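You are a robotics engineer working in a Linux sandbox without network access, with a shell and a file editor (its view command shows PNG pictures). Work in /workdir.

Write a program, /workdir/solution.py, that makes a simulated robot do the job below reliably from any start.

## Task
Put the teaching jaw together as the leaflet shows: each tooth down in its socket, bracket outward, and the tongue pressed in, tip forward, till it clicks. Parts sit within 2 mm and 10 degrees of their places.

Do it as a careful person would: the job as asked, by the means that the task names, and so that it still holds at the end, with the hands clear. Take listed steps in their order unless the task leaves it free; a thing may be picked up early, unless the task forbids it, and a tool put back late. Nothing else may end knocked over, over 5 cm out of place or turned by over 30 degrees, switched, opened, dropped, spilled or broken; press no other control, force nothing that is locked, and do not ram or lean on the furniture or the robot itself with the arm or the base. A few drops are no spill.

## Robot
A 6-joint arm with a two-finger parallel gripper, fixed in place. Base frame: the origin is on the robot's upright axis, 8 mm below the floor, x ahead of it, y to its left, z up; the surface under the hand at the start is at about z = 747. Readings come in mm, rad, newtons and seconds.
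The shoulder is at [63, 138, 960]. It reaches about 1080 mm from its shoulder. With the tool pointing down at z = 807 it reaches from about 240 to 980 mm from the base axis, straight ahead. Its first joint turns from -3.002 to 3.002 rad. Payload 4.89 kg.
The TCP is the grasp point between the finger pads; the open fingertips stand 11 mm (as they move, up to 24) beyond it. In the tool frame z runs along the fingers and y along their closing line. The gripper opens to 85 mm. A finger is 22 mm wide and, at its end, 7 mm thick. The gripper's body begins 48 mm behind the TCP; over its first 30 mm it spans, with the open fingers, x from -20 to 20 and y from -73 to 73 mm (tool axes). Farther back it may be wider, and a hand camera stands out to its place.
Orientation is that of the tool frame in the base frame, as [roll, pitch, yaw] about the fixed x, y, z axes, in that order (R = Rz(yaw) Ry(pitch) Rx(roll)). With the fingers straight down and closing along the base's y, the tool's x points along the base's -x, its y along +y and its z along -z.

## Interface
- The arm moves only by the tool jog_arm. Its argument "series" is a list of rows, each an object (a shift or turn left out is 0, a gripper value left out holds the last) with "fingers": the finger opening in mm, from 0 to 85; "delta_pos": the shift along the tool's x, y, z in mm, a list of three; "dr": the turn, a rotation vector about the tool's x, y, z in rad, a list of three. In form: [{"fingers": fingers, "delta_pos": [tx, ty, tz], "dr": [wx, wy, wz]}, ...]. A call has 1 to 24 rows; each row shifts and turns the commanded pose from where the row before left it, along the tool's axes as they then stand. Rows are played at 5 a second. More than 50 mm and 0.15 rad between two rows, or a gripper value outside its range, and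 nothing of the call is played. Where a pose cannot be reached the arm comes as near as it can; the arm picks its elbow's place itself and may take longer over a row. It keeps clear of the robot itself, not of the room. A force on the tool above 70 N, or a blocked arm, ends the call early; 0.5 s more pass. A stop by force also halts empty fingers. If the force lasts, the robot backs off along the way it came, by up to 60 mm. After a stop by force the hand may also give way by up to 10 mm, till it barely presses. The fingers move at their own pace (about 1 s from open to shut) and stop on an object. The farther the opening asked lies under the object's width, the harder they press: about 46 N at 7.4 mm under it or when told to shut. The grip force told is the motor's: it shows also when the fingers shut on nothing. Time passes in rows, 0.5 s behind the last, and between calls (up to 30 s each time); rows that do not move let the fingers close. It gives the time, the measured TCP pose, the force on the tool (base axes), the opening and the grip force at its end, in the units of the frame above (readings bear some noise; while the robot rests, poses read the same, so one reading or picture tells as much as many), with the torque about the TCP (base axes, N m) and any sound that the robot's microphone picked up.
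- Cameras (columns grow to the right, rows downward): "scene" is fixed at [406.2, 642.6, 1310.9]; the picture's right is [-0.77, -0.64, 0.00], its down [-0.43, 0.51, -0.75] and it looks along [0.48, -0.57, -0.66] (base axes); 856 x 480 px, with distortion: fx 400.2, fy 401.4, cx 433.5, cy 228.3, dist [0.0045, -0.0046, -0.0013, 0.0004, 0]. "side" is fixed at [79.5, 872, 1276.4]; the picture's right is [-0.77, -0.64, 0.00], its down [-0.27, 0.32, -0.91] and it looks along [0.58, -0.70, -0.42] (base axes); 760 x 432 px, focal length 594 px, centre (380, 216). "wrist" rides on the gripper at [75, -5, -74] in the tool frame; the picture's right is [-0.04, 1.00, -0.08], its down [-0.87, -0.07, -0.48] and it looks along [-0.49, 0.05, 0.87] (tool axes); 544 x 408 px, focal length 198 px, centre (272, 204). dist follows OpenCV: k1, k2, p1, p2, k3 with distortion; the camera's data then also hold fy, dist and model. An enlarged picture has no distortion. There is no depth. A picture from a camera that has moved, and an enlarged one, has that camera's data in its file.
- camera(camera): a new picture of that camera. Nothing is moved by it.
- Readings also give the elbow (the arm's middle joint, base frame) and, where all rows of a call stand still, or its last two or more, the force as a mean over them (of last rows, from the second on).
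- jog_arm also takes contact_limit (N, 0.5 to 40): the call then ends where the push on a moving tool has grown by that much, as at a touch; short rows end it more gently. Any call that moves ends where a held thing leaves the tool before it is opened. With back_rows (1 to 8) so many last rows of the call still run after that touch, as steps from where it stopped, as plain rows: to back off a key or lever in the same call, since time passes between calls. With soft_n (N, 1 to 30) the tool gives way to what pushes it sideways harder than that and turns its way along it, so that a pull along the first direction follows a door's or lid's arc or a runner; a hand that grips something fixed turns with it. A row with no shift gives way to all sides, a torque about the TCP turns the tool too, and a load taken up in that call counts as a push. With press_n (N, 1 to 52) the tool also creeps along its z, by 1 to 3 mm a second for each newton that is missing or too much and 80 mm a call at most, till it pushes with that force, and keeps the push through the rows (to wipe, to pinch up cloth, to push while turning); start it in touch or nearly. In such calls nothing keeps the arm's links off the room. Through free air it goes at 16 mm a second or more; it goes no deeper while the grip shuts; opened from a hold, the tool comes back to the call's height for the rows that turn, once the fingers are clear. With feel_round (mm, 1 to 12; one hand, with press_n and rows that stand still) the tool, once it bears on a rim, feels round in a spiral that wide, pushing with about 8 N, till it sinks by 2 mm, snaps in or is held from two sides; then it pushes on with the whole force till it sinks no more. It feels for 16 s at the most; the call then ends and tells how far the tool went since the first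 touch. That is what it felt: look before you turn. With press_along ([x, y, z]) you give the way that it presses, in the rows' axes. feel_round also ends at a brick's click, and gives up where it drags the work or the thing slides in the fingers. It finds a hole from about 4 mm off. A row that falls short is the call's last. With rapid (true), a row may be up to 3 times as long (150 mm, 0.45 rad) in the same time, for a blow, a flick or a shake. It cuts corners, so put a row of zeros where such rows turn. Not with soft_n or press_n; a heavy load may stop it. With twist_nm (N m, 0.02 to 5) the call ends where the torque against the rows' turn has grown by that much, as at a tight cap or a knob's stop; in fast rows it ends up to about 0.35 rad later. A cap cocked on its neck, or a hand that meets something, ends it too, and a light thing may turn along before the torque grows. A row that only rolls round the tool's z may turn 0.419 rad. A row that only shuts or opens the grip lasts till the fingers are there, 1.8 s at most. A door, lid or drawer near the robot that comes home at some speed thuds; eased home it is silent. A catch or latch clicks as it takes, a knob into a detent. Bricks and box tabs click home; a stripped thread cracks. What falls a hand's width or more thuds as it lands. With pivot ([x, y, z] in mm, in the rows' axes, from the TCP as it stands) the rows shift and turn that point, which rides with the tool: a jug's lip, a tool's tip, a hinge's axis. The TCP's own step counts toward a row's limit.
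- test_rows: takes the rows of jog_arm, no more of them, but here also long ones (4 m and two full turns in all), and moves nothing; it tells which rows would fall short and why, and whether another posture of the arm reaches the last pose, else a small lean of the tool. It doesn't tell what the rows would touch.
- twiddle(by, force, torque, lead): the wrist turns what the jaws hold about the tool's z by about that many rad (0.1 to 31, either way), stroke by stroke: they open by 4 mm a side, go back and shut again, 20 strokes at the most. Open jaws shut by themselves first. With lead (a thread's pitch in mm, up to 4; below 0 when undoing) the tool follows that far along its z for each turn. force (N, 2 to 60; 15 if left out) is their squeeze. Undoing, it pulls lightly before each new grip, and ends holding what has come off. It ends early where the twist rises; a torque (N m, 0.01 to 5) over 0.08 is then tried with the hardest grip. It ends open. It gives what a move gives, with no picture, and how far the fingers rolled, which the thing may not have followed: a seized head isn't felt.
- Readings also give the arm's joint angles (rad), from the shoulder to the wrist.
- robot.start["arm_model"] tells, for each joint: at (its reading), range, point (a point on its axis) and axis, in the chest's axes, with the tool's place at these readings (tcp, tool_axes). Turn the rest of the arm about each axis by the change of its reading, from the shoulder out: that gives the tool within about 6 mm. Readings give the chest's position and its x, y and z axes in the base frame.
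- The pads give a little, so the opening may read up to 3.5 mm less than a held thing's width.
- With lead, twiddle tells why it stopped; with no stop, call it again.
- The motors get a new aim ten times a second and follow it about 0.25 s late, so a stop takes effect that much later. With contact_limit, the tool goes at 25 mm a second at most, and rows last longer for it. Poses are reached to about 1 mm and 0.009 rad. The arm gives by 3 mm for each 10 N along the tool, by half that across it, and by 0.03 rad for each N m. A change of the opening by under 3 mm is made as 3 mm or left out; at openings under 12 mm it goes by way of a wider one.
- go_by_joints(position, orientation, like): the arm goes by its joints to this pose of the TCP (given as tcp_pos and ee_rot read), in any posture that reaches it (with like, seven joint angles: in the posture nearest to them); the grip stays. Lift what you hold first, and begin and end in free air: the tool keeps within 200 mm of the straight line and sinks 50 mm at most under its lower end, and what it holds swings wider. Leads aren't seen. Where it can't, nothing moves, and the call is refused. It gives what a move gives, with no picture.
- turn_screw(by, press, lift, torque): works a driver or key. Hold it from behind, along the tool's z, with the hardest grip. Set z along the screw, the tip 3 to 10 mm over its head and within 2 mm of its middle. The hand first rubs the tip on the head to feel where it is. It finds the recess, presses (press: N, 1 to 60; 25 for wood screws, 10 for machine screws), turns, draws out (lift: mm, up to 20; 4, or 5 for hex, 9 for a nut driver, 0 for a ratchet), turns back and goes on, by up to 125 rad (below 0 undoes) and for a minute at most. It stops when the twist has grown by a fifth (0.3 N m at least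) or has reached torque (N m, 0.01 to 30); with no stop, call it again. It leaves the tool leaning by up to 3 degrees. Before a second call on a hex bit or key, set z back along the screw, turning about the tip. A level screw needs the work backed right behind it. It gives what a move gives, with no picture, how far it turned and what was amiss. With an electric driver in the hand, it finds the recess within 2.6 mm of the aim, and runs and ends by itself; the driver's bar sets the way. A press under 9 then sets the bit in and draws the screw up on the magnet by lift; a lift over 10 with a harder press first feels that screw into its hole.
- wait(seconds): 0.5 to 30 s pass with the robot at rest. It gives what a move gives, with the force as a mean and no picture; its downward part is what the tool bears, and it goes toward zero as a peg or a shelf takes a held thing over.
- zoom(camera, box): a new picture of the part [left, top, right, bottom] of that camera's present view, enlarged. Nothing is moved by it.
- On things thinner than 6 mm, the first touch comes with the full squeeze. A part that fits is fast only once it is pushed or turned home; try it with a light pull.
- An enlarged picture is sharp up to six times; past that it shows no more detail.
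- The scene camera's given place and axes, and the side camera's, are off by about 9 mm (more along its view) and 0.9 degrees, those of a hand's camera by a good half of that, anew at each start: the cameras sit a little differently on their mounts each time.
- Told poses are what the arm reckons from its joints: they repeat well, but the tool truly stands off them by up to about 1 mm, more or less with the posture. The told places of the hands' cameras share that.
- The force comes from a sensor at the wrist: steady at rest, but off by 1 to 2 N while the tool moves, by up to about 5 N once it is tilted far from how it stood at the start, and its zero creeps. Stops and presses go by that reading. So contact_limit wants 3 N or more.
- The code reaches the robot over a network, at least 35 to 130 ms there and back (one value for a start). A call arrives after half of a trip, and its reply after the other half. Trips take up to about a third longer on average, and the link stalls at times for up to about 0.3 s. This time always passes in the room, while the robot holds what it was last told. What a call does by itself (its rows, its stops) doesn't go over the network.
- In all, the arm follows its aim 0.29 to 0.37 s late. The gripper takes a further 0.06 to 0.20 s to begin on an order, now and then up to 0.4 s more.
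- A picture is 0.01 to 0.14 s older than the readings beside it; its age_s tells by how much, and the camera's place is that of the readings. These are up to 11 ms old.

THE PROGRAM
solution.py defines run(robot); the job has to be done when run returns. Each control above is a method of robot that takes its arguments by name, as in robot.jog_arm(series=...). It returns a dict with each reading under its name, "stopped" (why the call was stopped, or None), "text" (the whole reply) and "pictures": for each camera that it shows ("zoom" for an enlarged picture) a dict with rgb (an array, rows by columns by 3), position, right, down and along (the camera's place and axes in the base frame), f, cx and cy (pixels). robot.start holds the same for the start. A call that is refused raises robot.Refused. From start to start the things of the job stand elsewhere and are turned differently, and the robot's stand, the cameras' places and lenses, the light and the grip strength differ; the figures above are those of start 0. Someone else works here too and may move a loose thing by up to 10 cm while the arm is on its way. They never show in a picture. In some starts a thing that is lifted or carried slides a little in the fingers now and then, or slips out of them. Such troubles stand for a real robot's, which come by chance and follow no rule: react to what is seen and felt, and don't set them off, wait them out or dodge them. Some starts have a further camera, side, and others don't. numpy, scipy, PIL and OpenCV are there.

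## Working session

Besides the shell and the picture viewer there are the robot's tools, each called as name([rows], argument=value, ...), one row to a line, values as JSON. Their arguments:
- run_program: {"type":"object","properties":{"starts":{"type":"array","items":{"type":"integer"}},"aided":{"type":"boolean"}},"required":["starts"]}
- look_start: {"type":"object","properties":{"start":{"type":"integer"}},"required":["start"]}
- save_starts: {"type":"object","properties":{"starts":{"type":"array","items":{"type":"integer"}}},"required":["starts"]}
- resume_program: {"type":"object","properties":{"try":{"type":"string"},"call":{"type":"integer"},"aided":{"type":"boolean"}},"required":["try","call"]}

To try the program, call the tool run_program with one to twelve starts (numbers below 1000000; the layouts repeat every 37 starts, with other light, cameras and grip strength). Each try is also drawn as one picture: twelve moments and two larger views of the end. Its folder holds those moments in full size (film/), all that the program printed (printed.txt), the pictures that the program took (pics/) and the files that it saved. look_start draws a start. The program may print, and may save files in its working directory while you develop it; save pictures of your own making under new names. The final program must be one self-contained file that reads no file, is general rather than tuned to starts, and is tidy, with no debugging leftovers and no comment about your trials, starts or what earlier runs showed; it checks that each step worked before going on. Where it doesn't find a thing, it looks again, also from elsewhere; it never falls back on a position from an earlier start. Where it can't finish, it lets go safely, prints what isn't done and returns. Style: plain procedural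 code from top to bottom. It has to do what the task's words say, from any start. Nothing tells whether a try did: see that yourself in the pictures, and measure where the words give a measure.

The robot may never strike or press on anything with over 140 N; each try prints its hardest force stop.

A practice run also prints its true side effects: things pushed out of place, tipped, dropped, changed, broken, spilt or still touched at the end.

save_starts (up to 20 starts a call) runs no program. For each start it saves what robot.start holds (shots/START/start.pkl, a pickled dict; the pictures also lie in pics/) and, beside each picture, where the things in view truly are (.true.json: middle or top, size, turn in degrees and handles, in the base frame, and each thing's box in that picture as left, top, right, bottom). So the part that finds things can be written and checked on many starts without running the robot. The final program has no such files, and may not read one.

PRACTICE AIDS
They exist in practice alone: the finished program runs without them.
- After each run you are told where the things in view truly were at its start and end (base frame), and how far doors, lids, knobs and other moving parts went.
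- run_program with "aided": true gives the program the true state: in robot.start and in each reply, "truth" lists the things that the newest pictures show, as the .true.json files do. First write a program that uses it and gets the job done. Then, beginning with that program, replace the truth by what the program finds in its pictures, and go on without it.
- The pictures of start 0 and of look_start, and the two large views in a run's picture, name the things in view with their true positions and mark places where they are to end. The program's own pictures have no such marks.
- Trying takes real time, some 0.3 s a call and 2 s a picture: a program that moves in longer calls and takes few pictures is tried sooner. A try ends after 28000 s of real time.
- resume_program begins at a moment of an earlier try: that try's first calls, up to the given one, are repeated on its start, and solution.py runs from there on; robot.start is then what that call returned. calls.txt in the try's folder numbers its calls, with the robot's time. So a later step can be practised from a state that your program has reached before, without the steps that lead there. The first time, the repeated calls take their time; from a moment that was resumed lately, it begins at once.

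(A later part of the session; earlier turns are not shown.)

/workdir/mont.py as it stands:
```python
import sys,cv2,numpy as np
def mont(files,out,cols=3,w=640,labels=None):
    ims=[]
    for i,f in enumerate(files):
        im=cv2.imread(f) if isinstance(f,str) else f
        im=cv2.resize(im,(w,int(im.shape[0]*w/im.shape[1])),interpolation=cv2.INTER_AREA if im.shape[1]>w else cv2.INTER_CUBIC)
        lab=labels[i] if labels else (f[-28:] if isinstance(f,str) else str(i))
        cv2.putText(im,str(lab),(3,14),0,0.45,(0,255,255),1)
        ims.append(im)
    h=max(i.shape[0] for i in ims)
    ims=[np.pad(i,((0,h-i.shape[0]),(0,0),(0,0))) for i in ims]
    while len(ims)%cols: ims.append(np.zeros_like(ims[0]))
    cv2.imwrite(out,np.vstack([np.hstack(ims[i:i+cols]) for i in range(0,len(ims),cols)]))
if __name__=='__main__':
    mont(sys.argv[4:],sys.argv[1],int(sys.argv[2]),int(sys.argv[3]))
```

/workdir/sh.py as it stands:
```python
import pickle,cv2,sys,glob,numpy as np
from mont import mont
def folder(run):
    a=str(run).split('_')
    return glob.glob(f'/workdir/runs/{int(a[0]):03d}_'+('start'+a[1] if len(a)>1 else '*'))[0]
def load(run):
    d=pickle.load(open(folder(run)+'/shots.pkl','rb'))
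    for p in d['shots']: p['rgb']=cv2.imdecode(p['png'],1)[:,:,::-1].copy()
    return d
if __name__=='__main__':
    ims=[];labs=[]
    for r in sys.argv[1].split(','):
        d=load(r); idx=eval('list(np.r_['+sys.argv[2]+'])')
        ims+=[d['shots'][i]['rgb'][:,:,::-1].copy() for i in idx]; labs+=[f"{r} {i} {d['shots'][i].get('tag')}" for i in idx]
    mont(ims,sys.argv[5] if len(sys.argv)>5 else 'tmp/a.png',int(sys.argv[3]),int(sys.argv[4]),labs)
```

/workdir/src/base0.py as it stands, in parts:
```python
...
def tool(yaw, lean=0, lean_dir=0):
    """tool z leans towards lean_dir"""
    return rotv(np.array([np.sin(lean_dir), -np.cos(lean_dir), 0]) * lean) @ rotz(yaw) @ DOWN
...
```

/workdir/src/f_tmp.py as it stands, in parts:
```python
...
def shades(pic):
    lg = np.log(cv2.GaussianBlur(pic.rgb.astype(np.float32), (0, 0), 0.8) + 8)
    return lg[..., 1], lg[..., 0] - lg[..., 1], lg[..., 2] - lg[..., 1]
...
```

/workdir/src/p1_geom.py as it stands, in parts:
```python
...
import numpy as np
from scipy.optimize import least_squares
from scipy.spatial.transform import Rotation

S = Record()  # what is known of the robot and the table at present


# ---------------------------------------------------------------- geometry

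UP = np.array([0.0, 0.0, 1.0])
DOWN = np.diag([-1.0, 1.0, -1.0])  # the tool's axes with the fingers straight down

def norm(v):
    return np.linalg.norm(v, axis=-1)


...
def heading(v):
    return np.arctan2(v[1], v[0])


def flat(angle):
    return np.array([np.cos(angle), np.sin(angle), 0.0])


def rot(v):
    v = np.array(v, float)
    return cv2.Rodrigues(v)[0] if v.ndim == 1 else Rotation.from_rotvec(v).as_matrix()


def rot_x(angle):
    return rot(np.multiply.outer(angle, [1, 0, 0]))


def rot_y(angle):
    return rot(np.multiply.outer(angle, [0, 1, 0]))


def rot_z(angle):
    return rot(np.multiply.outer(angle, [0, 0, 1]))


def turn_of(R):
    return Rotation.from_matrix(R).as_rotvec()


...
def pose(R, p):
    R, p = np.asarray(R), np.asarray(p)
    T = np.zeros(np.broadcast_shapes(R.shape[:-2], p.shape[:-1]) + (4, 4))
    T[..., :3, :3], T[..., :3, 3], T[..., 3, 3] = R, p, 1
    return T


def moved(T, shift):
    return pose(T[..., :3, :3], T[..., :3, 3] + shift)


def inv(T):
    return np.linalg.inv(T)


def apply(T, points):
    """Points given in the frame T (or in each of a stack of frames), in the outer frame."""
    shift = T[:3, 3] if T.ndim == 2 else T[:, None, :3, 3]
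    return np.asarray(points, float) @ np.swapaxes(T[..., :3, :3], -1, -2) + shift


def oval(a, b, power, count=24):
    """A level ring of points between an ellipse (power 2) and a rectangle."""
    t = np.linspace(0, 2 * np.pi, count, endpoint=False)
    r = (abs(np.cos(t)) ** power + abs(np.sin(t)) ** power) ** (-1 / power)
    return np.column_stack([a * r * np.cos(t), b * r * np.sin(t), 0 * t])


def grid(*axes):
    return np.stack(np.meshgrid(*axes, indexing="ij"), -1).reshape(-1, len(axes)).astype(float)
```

View /workdir/tmp/a.png

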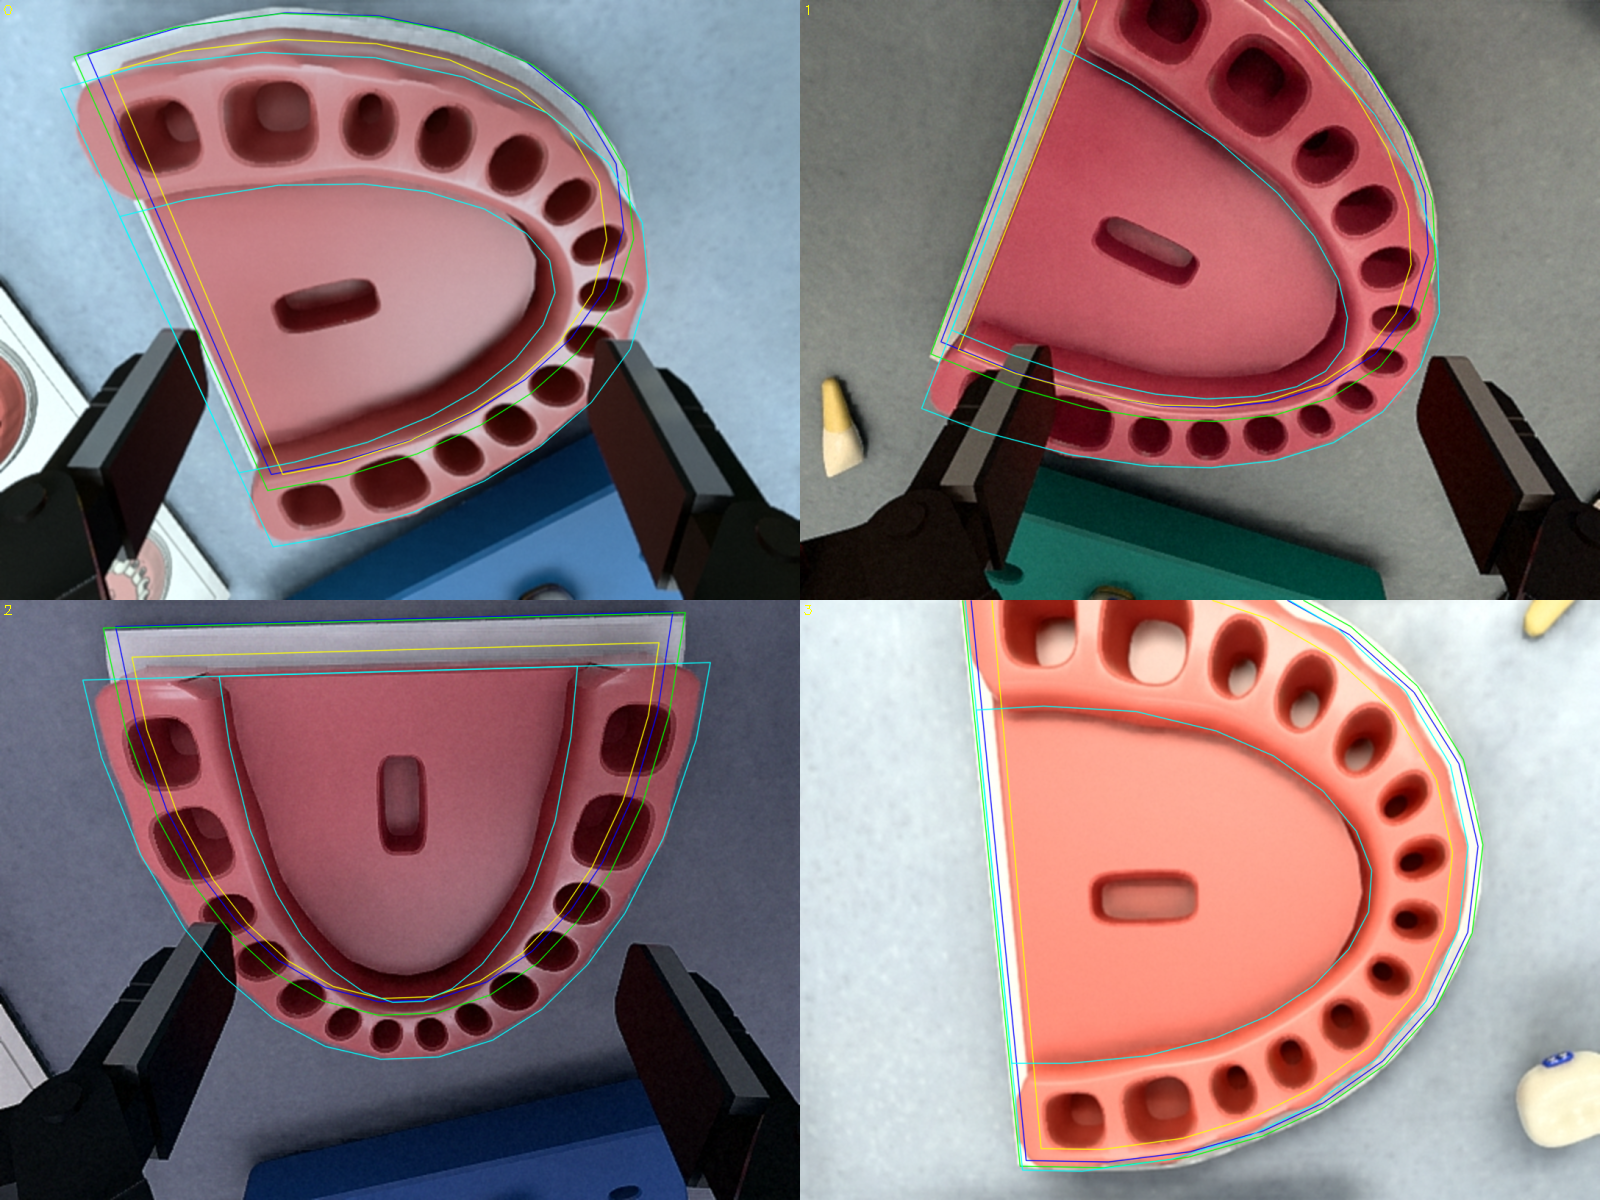

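```bash
cd /workdir && python3 - <<'EOF'
s=open('src/p1_geom.py').read()
s=s.replace("from scipy.optimize import least_squares\n","from scipy.ndimage import gaussian_filter\nfrom scipy.optimize import least_squares, minimize\n")
s=s.replace('''at present

''','''at present


class Setback(Exception):
    """A step did not work out."""

''',1)
open('src/p1_geom.py','w').write(s)
EOF
cat > src/p2_parts.py <<'EOF'
# ---------------------------------------------------------------- the kit

# The parts at full size, in the leaflet's order. A part's frame has z up and its origin
# where the root begins; the bracket, or the tongue's tip, is toward -y.
# crown rings: z, half width, front, back, squareness; root rings: z, half width, half depth.
KIT = {
    "small molar": dict(
        crown=[(0, 11.9, -11.4, 11.4, 3), (3.8, 13.1, -12.9, 12.9, 3.6),
               (8.9, 14.6, -13.8, 13.8, 3.4), (14.2, 15, -13.7, 13.6, 3.1),
               (18.1, 13.9, -12.6, 12.4, 3.3), (21.4, 11.7, -10.8, 10.5, 4.5),
               (23.9, 8.4, -7.6, 7.4, 4)],
        root=[(0, 11.9, 11.4), (-8, 10, 10), (-26.6, 6.3, 3)], squareness=3,
        bracket=(-15.6, 11.3)),
    "large molar": dict(
        crown=[(0, 14.1, -13.1, 13.1, 3), (2.4, 14.7, -14.6, 14.6, 3.7),
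               (8.1, 17.3, -15.8, 15.8, 3.2), (14.3, 17.5, -15.8, 15.8, 3.1),
               (18.2, 16.5, -14.3, 14.2, 3.4), (22.2, 13.8, -12.5, 12.1, 4.3),
               (24.7, 9.9, -8.3, 7.8, 3.7)],
        root=[(0, 14.1, 13.1), (-8.2, 11.6, 11.7), (-26.5, 7.4, 3.3)], squareness=3,
        bracket=(-17.4, 11)),
    "premolar": dict(
        crown=[(0, 7.7, -9.9, 9.9, 2.2), (3.4, 9, -12, 12, 2.2), (8.7, 9.8, -12.4, 12.4, 2.4),
               (16.4, 10.8, -11.7, 11.7, 2.3), (19.5, 10.1, -11.2, 11.1, 2.2),
               (23.7, 6, -10.1, 9.9, 2.5), (26.3, 1.1, -8.3, 8.3, 3.4)],
        root=[(0, 7.7, 9.9), (-24.5, 3.7, 5.2), (-26.8, 1.9, 2.6)], squareness=2.2,
        bracket=(-13.8, 12.1)),
    "canine": dict(
        crown=[(0, 7.4, -9.6, 9.6, 2.2), (5.1, 9.3, -11.4, 11.4, 2.1),
               (12.1, 10.1, -11.2, 11.2, 2.1), (18.8, 10.8, -10.3, 9.3, 2),
               (24.7, 9.8, -8.6, 6.1, 2.1), (29.7, 6.6, -6.7, 2.7, 2.2),
               (34.6, 1.3, -4.4, -1.8, 2.2)],
        root=[(0, 7.4, 9.6), (-24.9, 4, 5), (-27.3, 1, 1.3)], squareness=2.2,
        bracket=(-13.1, 15.7)),
    "incisor": dict(
        crown=[(0, 5.4, -8, 8, 2.2), (3.9, 6, -9.6, 9.5, 2.5), (10.5, 6.9, -8.9, 9.1, 2.5),
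               (14.6, 7.3, -8.2, 7.8, 3.3), (20.5, 8.2, -6.8, 4.6, 2.8),
               (26.2, 8.4, -4.8, 0.8, 3.4), (28.8, 7.9, -3.9, -1.2, 3.4)],
        root=[(0, 5.4, 8), (-24.4, 3.1, 4.3), (-26.8, 1.2, 2)], squareness=2.2,
        bracket=(-11.1, 13)),
    "tongue": dict(
        crown=[(0, 23.6, -45.5, 46, 2.4), (3, 25.3, -47, 47.3, 2.3), (9, 25.8, -47.6, 47.7, 2.3),
               (15, 25.7, -47, 47, 2.3), (19.9, 24.2, -43.4, 44.5, 2.3),
               (24.9, 19.9, -24, 34.6, 2.4), (27.5, 11, 0, 25, 2.3)],
        root=[(0, 7.6, 19), (-11.8, 6.3, 17.5)], squareness=5, flare=0.0064),
}

# One half of the arch, in the jaw's frame (z = 0 at the sockets' rims):
# part, x, y, turn in degrees, the rim's half width, half depth and squareness.
SOCKETS = [("incisor", 9.62, -70.70, 11.4, 7.0, 9.4, 2.2),
           ("incisor", 27.44, -63.40, 31.9, 7.0, 9.4, 2.2),
           ("canine", 43.84, -49.30, 47.4, 9.2, 10.9, 2.1),
           ("premolar", 57.67, -29.75, 60.0, 9.2, 11.3, 2.2),
           ("premolar", 67.74, -7.98, 69.5, 9.2, 11.3, 2.2),
           ("large molar", 76.12, 21.57, 78.3, 15.3, 14.25, 3.0),
           ("small molar", 80.45, 56.15, 87.1, 13.25, 12.6, 3.0)]
JAW_HEIGHT, MOUTH_DEPTH, CHAMFER = 51.8, 17.0, 1.23
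SEATS = [Record(kind=kind, T=pose(rot_z(side * np.radians(turn)), [side * x, y, 0]), rim=rim)
         for kind, x, y, turn, *rim in SOCKETS for side in (1, -1)]
SEATS.append(Record(kind="tongue", T=moved(np.eye(4), [0, 27.8, -MOUTH_DEPTH]),
                    rim=(9.7, 21.05, 4.5)))
RACK_HEIGHT = 35.7
LEAFLET_SIZE, LEAFLET_LEAN = np.array([400.0, 285.0]), np.radians(30)
CROWN, ROOT, BRACKET, FLESH = range(4)  # the colours that are told apart


def skin_of(rings):
    """Points about 2 mm apart in height on the surface through the rings."""
    bands = [np.linspace(a, b, int(abs(b[0, 2] - a[0, 2]) / 2.5) + 1, endpoint=False)
             for a, b in zip(rings, rings[1:])]
    return np.vstack(bands + [rings[-1:]]).reshape(-1, 3)


def model_of(crown, root, squareness, bracket=None, flare=0):
    """A part at this kit's size: the convex pieces that a camera sees, and its skin."""
    crown = np.array([oval(a, (back - front) / 2, power, 32) + [0, (front + back) / 2, z]
                      for z, a, front, back, power in crown])
    crown[..., 0] *= 1 + flare * crown[..., 1]
    crown *= S.size
    root = S.size * np.array([oval(a, b, squareness, 32) + z * UP for z, a, b in root])
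    pieces = {FLESH: np.vstack(crown)}
    if bracket:
        plate = oval(5.1, 5.1, 3.5, 16)[:, [0, 2, 1]] + [0, *bracket]
        pieces = {CROWN: np.vstack(crown), ROOT: np.vstack(root),
                  BRACKET: S.size * np.vstack([plate + [0, 0.2, 0], plate + [0, 1.5, 0]])}
    top = crown[-1, 0, 2]
    return Record(pieces=pieces, crown=skin_of(crown), top=top, middle=0.45 * top * UP,
                  skin=np.vstack([skin_of(crown), skin_of(root)]), depth=-root[-1, 0, 2])


def rims(inset=0.0, depth=0.0, count=24):
    """The rims of all seats, in the jaw's frame."""
    return S.size * np.array([
        apply(s.T, oval(s.rim[0] - inset, s.rim[1] - inset, s.rim[2], count) - depth * UP)
        for s in SEATS])


def arch(front, rear, back, z):
    """A line round the arch, `front` to `rear` outside the sockets' middles."""
    half = [[x, y, z] + out * flat(np.radians(turn - 90))
            for out, (_, x, y, turn, *_) in zip(np.linspace(front, rear, 7), SOCKETS)]
    half = np.array(half + [[half[-1][0], back, z]])
    return apply(S.jaw, S.size * np.vstack([half[::-1] * [-1, 1, 1], half]))


def seat_pose(seat):
    T = SEATS[seat].T
    return S.jaw @ pose(T[:3, :3], S.size * T[:3, 3])


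def empty_seats(kind=None):
    taken = [part.seat for part in S.parts]
    return [i for i, seat in enumerate(SEATS) if i not in taken and kind in (None, seat.kind)]


def middle_of(part):
    return apply(part.T, S.models[part.kind].middle)


def other_than(part):
    return [other for other in S.parts if other is not part]


EOF
cat > src/p3_arm.py <<'EOF'
# ---------------------------------------------------------------- the arm's shape

UPPER_ARM, FOREARM, SIDESTEP, WRIST, HAND = 425.0, 392.0, 134.0, 100.0, 242.0
JOINT_LIMITS = np.array([(-2.5, -0.9, 0.16, -1.1, 0.3, -2.92), (2.5, 1.75, 2.75, 4.7, 2.84, 2.92)])
CRUISE = 100.0  # height over the table that clears everything but the leaflet


def tool_at(q):
    """The tool's pose for each row of six joint angles."""
    base = rot_z(q[:, 0])
    upper, fore = base @ rot_y(q[:, 1]), base @ rot_y(q[:, 1] + q[:, 2])
    wrist = fore @ rot_y(-q[:, 3])
    R = wrist @ rot_x(np.pi / 2 - q[:, 4]) @ rot_z(-q[:, 5]) @ DOWN
    return pose(R, S.shoulder + UPPER_ARM * upper[..., 2] + FOREARM * fore[..., 2]
                + SIDESTEP * base[..., 1] + WRIST * wrist[..., 0] + HAND * R[..., 2])


def joints_for(Ts):
    """Joint angles for a stack of tool poses; one out of reach has a straight elbow."""
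    R = Ts[:, :3, :3]
    p = Ts[:, :3, 3] - HAND * R[..., 2] - S.shoulder
    base = heading(p.T) - np.arcsin(SIDESTEP / np.maximum(norm(p[:, :2]), SIDESTEP))
    back = rot_z(-base)
    R, p = back @ R, np.einsum("nij,nj->ni", back, p)
    pitch, side = np.arctan2(-R[:, 0, 2], -R[:, 2, 2]), np.arcsin(R[:, 1, 2].clip(-1, 1))
    out, up = p[:, 0] - WRIST * np.cos(pitch), p[:, 2] + WRIST * np.sin(pitch)
    bend = (out ** 2 + up ** 2 - UPPER_ARM ** 2 - FOREARM ** 2) / (2 * UPPER_ARM * FOREARM)
    elbow = np.arccos(bend.clip(-1, 1))
    lift = np.arctan2(out, up) - np.arctan2(np.sin(elbow), UPPER_ARM / FOREARM + np.cos(elbow))
    rest = rot_x(-side) @ rot_y(-pitch) @ R @ DOWN
    return np.column_stack([base, lift, elbow, lift + elbow - pitch, np.pi / 2 - side,
                            -heading(rest[:, :, 0].T)])


def reachable(Ts):
    q = joints_for(Ts)
    return np.all((q > JOINT_LIMITS[0]) & (q < JOINT_LIMITS[1]), 1) & (Ts[:, 2, 2] < -0.2)


def tip_reach(opening):
    """How far the fingertips stand beyond the TCP."""
    return np.interp(opening, [0, 20, 30, 55, 70, 85], [24.3, 24.4, 23.9, 20.3, 16.5, 11])


# Balls (x, y, z, radius) that outline a finger, from the middle of its tip's inner edge.
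FINGER = np.vstack([
    grid([-8.5, -4, 0, 4, 8.5], [0, 7], [0], [0]),
    grid([-11, 11], [0, 7], [-2.5, -6, -10, -15, -21, -28, -35], [0]),
    grid([-8, 0, 8], [13], [-7, -14, -24], [0]),
    grid([-16, 0, 16], [3, 12], [-42], [4]),
    grid([-11, 11], [20], [-44], [4]),
    grid([-11, 0, 11], [29], [-49], [4]),
    grid([-14, 14], [2, 28], [-62], [7])])
PALM = np.vstack([
    grid([0], [-50, 0, 50], [-72], [24]), [(-40, 0, -100, 20)],
    grid([0], [0], [-125, -160], [42]), grid([0], [0], [-200, -250], [52])])


def arm_balls(Ts, opening, every=1):
    """Centres and radii of balls that outline the hand, the wrist and the forearm."""
    opening = np.broadcast_to(opening, len(Ts))
    shift = np.column_stack([0 * opening, opening / 2, tip_reach(opening), 0 * opening])
    finger = FINGER[::every] + shift[:, None]
    camera = [[*apply(S.eye, [0, 0, -16]), 23], [55, 0, -125, 20]]
    fixed = np.tile(np.vstack([PALM, camera]), (len(Ts), 1, 1))
    hand = np.hstack([finger, finger * [-1, -1, 1, 1], fixed])
    q = joints_for(Ts)
    base = rot_z(q[:, 0])
    fore = (base @ rot_y(q[:, 1] + q[:, 2]))[..., 2]
    end = S.shoulder + UPPER_ARM * (base @ rot_y(q[:, 1]))[..., 2] + FOREARM * fore
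    arm = [end + d * base[..., 1] for d in (0, 70, SIDESTEP)] + [end - 90 * fore]
    arm.append(1.25 * arm[2] - 0.25 * (Ts[:, :3, 3] - HAND * Ts[:, :3, 2]))
    return (np.hstack([apply(Ts, hand[..., :3]), np.stack(arm, 1)]),
            np.r_[hand[0, :, 3], [56] * len(arm)])


def leaflet_gap(centres, radii):
    """How far each set of balls is from the leaflet."""
    if S.leaflet is None:
        return np.full(len(centres), np.inf)
    p = apply(inv(S.leaflet.T), centres)
    width, height = S.leaflet.size
    out = np.stack([-p[..., 0], abs(p[..., 1]) - width / 2 - 5, p[..., 2] - height - 5], -1)
    return (norm(np.maximum(out, 0)) - radii).min(1)


def headroom(Ts):
    """By how much the arm and its load are in free air at each pose."""
    centres, radii = arm_balls(Ts, S.opening if S.held else 55, 4)
    if S.held:
        load = apply(Ts @ S.in_hand, S.models[S.held.kind].skin[::-13])
        centres, radii = np.hstack([centres, load]), np.r_[radii, np.zeros(load.shape[1])]
    lowest = (centres[..., 2] - radii).min(1)
    return np.minimum(lowest - S.table - CRUISE, leaflet_gap(centres, radii) - 35)


# ---------------------------------------------------------------- moving

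def note(reply):
    R = Rotation.from_euler("xyz", reply["ee_rot"]).as_matrix()
    S.tool = pose(R, reply["tcp_pos"])
    S.opening, S.force = reply["opening"], np.array(reply["force"])
    S.heard += " " + str(reply.get("heard", ""))
    if S.held:
        S.held.T = S.tool @ S.in_hand


def play(rows, **guard):
    """Plays rows; tells whether a touch that was asked for ended them."""
    for i in range(0, len(rows), 24):
        try:
            reply = S.robot.jog_arm(series=rows[i:i + 24], **guard)
        except S.robot.Refused as refusal:
            raise Setback(f"a move was refused: {refusal}")
        note(reply)
        stop = reply["stopped"]
        if stop and guard and "left the tool" not in stop:
            return True
        if stop:
            raise Setback(stop)
    return False


def rows_through(path):
    rows = []
    for a, b in zip(path, path[1:]):
        step = inv(a) @ b
        rows.append({"delta_pos": step[:3, 3].tolist(), "dr": turn_of(step[:3, :3]).tolist()})
    return rows


def line(a, b, step):
    """Poses along the straight way from a to b."""
    shift, turn = b[:3, 3] - a[:3, 3], turn_of(b[:3, :3] @ a[:3, :3].T)
    t = np.linspace(0, 1, int(max(norm(shift) / step, norm(turn) / 0.1)) + 2)[:, None]
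    return pose(rot(t * turn) @ a[:3, :3], a[:3, 3] + t * shift)


def sweep(a, b):
    """Poses on the way from a to b on which all joints turn evenly."""
    qa, qb = joints_for(np.array([a, b]))
    fine = tool_at(np.linspace(qa, qb, 21))
    steps = inv(fine[:-1]) @ fine[1:]
    count = 20 * max(norm(steps[:, :3, 3]).max() / (35 if S.held else 46),
                     norm(turn_of(steps[:, :3, :3])).max() / 0.14)
    return tool_at(np.linspace(qa, qb, int(count) + 2))


def glide(T, step=15, **guard):
    return play(rows_through(line(S.tool, T, step)), **guard)


def raised(T, height):
    """The pose that much higher, drawn in as far as the arm's reach demands."""
    inward = flat(heading(S.shoulder - T[:3, 3]))
    Ts = moved(T, height * UP + np.arange(0, 300, 2)[:, None] * inward)
    return Ts[np.argmax(joints_for(Ts)[:, 2] > 0.1)]


def rise(height):
    glide(raised(S.tool, height))


def travel(T, fingers=None):
    """Goes up into free air, over, and down to the pose."""
    ends = np.array([S.tool, T])
    for extra in (0, 15, 35, 60, 100, 150, 220):
        a, b = (raised(end, max(extra - room, 0)) for end, room in zip(ends, headroom(ends)))
        way = sweep(a, b)
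        if headroom(way).min() > -8:
            break
    else:
        raise Setback("there is no free way for the arm")
    over = rows_through(way)
    if fingers is not None:
        over[0]["fingers"] = float(fingers)
    pause = rows_through([T, T])
    play(rows_through(line(S.tool, a, 30)) + over + pause + rows_through(line(b, T, 30)))
    if norm(S.tool[:3, 3] - T[:3, 3]) > 12:
        raise Setback("the arm fell short of its aim")


def set_fingers(opening):
    play([{"fingers": float(np.clip(opening, 0, 85))}])


EOF
cat > l3.py <<'EOF'
from dev import *
z=cv2.imread('runs/004_start0/pics/001_zoom.png')
H=cv2.getPerspectiveTransform(np.float32([[193,137],[569,12],[667,287],[363,473]]),np.float32([[0,0],[400,0],[400,285],[0,285]]))
t=cv2.warpPerspective(z,H,(400,285)); l,r,b=shades(Record(rgb=t[:,:,::-1])); m=(r-np.median(r)>0.2).astype(np.uint8)
for i in range(3):
  for j in range(3):
    y,x=np.nonzero(m[48+82*i:118+82*i,133*j:133*j+115]); print(round(200-x.mean()-133*j),round(285-48-82*i-y.mean()),len(x),x.std().round(),y.std().round())
EOF
python3 l3.py; python3 -c "
import pickle
s=pickle.load(open('/workdir/shots/0/start.pkl','rb')); print(s.keys()); print([j['range'] for j in s['arm_model']['joints']] if 'joints' in s['arm_model'] else s['arm_model']); print({k:v for k,v in s['pictures']['wrist'].items() if k!='rgb'})"
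```

```text
133 207 2540 18.0 12.0
3 203 1667 14.0 10.0
-123 205 1896 15.0 10.0
133 121 1757 15.0 11.0
4 121 1555 14.0 11.0
-125 122 1295 14.0 12.0
130 41 1467 14.0 13.0
3 46 2811 20.0 15.0
-129 49 2728 17.0 16.0
dict_keys(['stopped', 'text', 'time', 'tcp_pos', 'ee_rot', 'force', 'moment', 'opening', 'gripper_force', 'joint angles', 'elbow', 'chest position', 'chest axes', 'pictures', 'arm_model'])
{'at': [-0.01955, 0.15917, 0.0, 1.73398, 1.89229, 1.57184, -0.0192], 'range': [[-2.96706, 2.96706], [-1.65806, 1.95477], [0.0, 0.0], [0.03491, 2.86234], [-1.15192, 4.76475], [-2.96706, 2.96706], [-3.05433, 3.05433]], 'point': [[60.0, 0.0, 0.0], [62.7, 138.0, 0.0], [62.7, 138.0, 0.0], [127.5, 5.7, 419.6], [499.2, -1.6, 295.5], [501.7, 125.4, 295.5], [601.6, 123.4, 195.4]], 'axis': [[0.0, 0.0, 1.0], [0.0195, 0.9998, 0.0], [0.0, 0.0, 0.0], [0.0195, 0.9998, 0.0], [-0.0195, -0.9998, 0.0], [-0.9998, 0.0195, 0.0008], [-0.0008, -0.001, -1.0]], 'slides': [False, False, False, False, False, False, False], 'tcp': [601.5, 123.2, 53.4], 'tool_axes': [[-1.0, 0.0004, 0.0008], [0.0004, 1.0, -0.001], [-0.0008, -0.001, -1.0]]}
{'position': array([ 526.5,  119.8, 1087.3]), 'right': array([0.0382, 0.9961, 0.0807]), 'down': array([ 0.8724, -0.0726,  0.4834]), 'along': array([ 0.4873,  0.052 , -0.8716]), 'f': 197.8, 'cx': 272.0, 'cy': 204.0, 'age_s': 0.13}
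```

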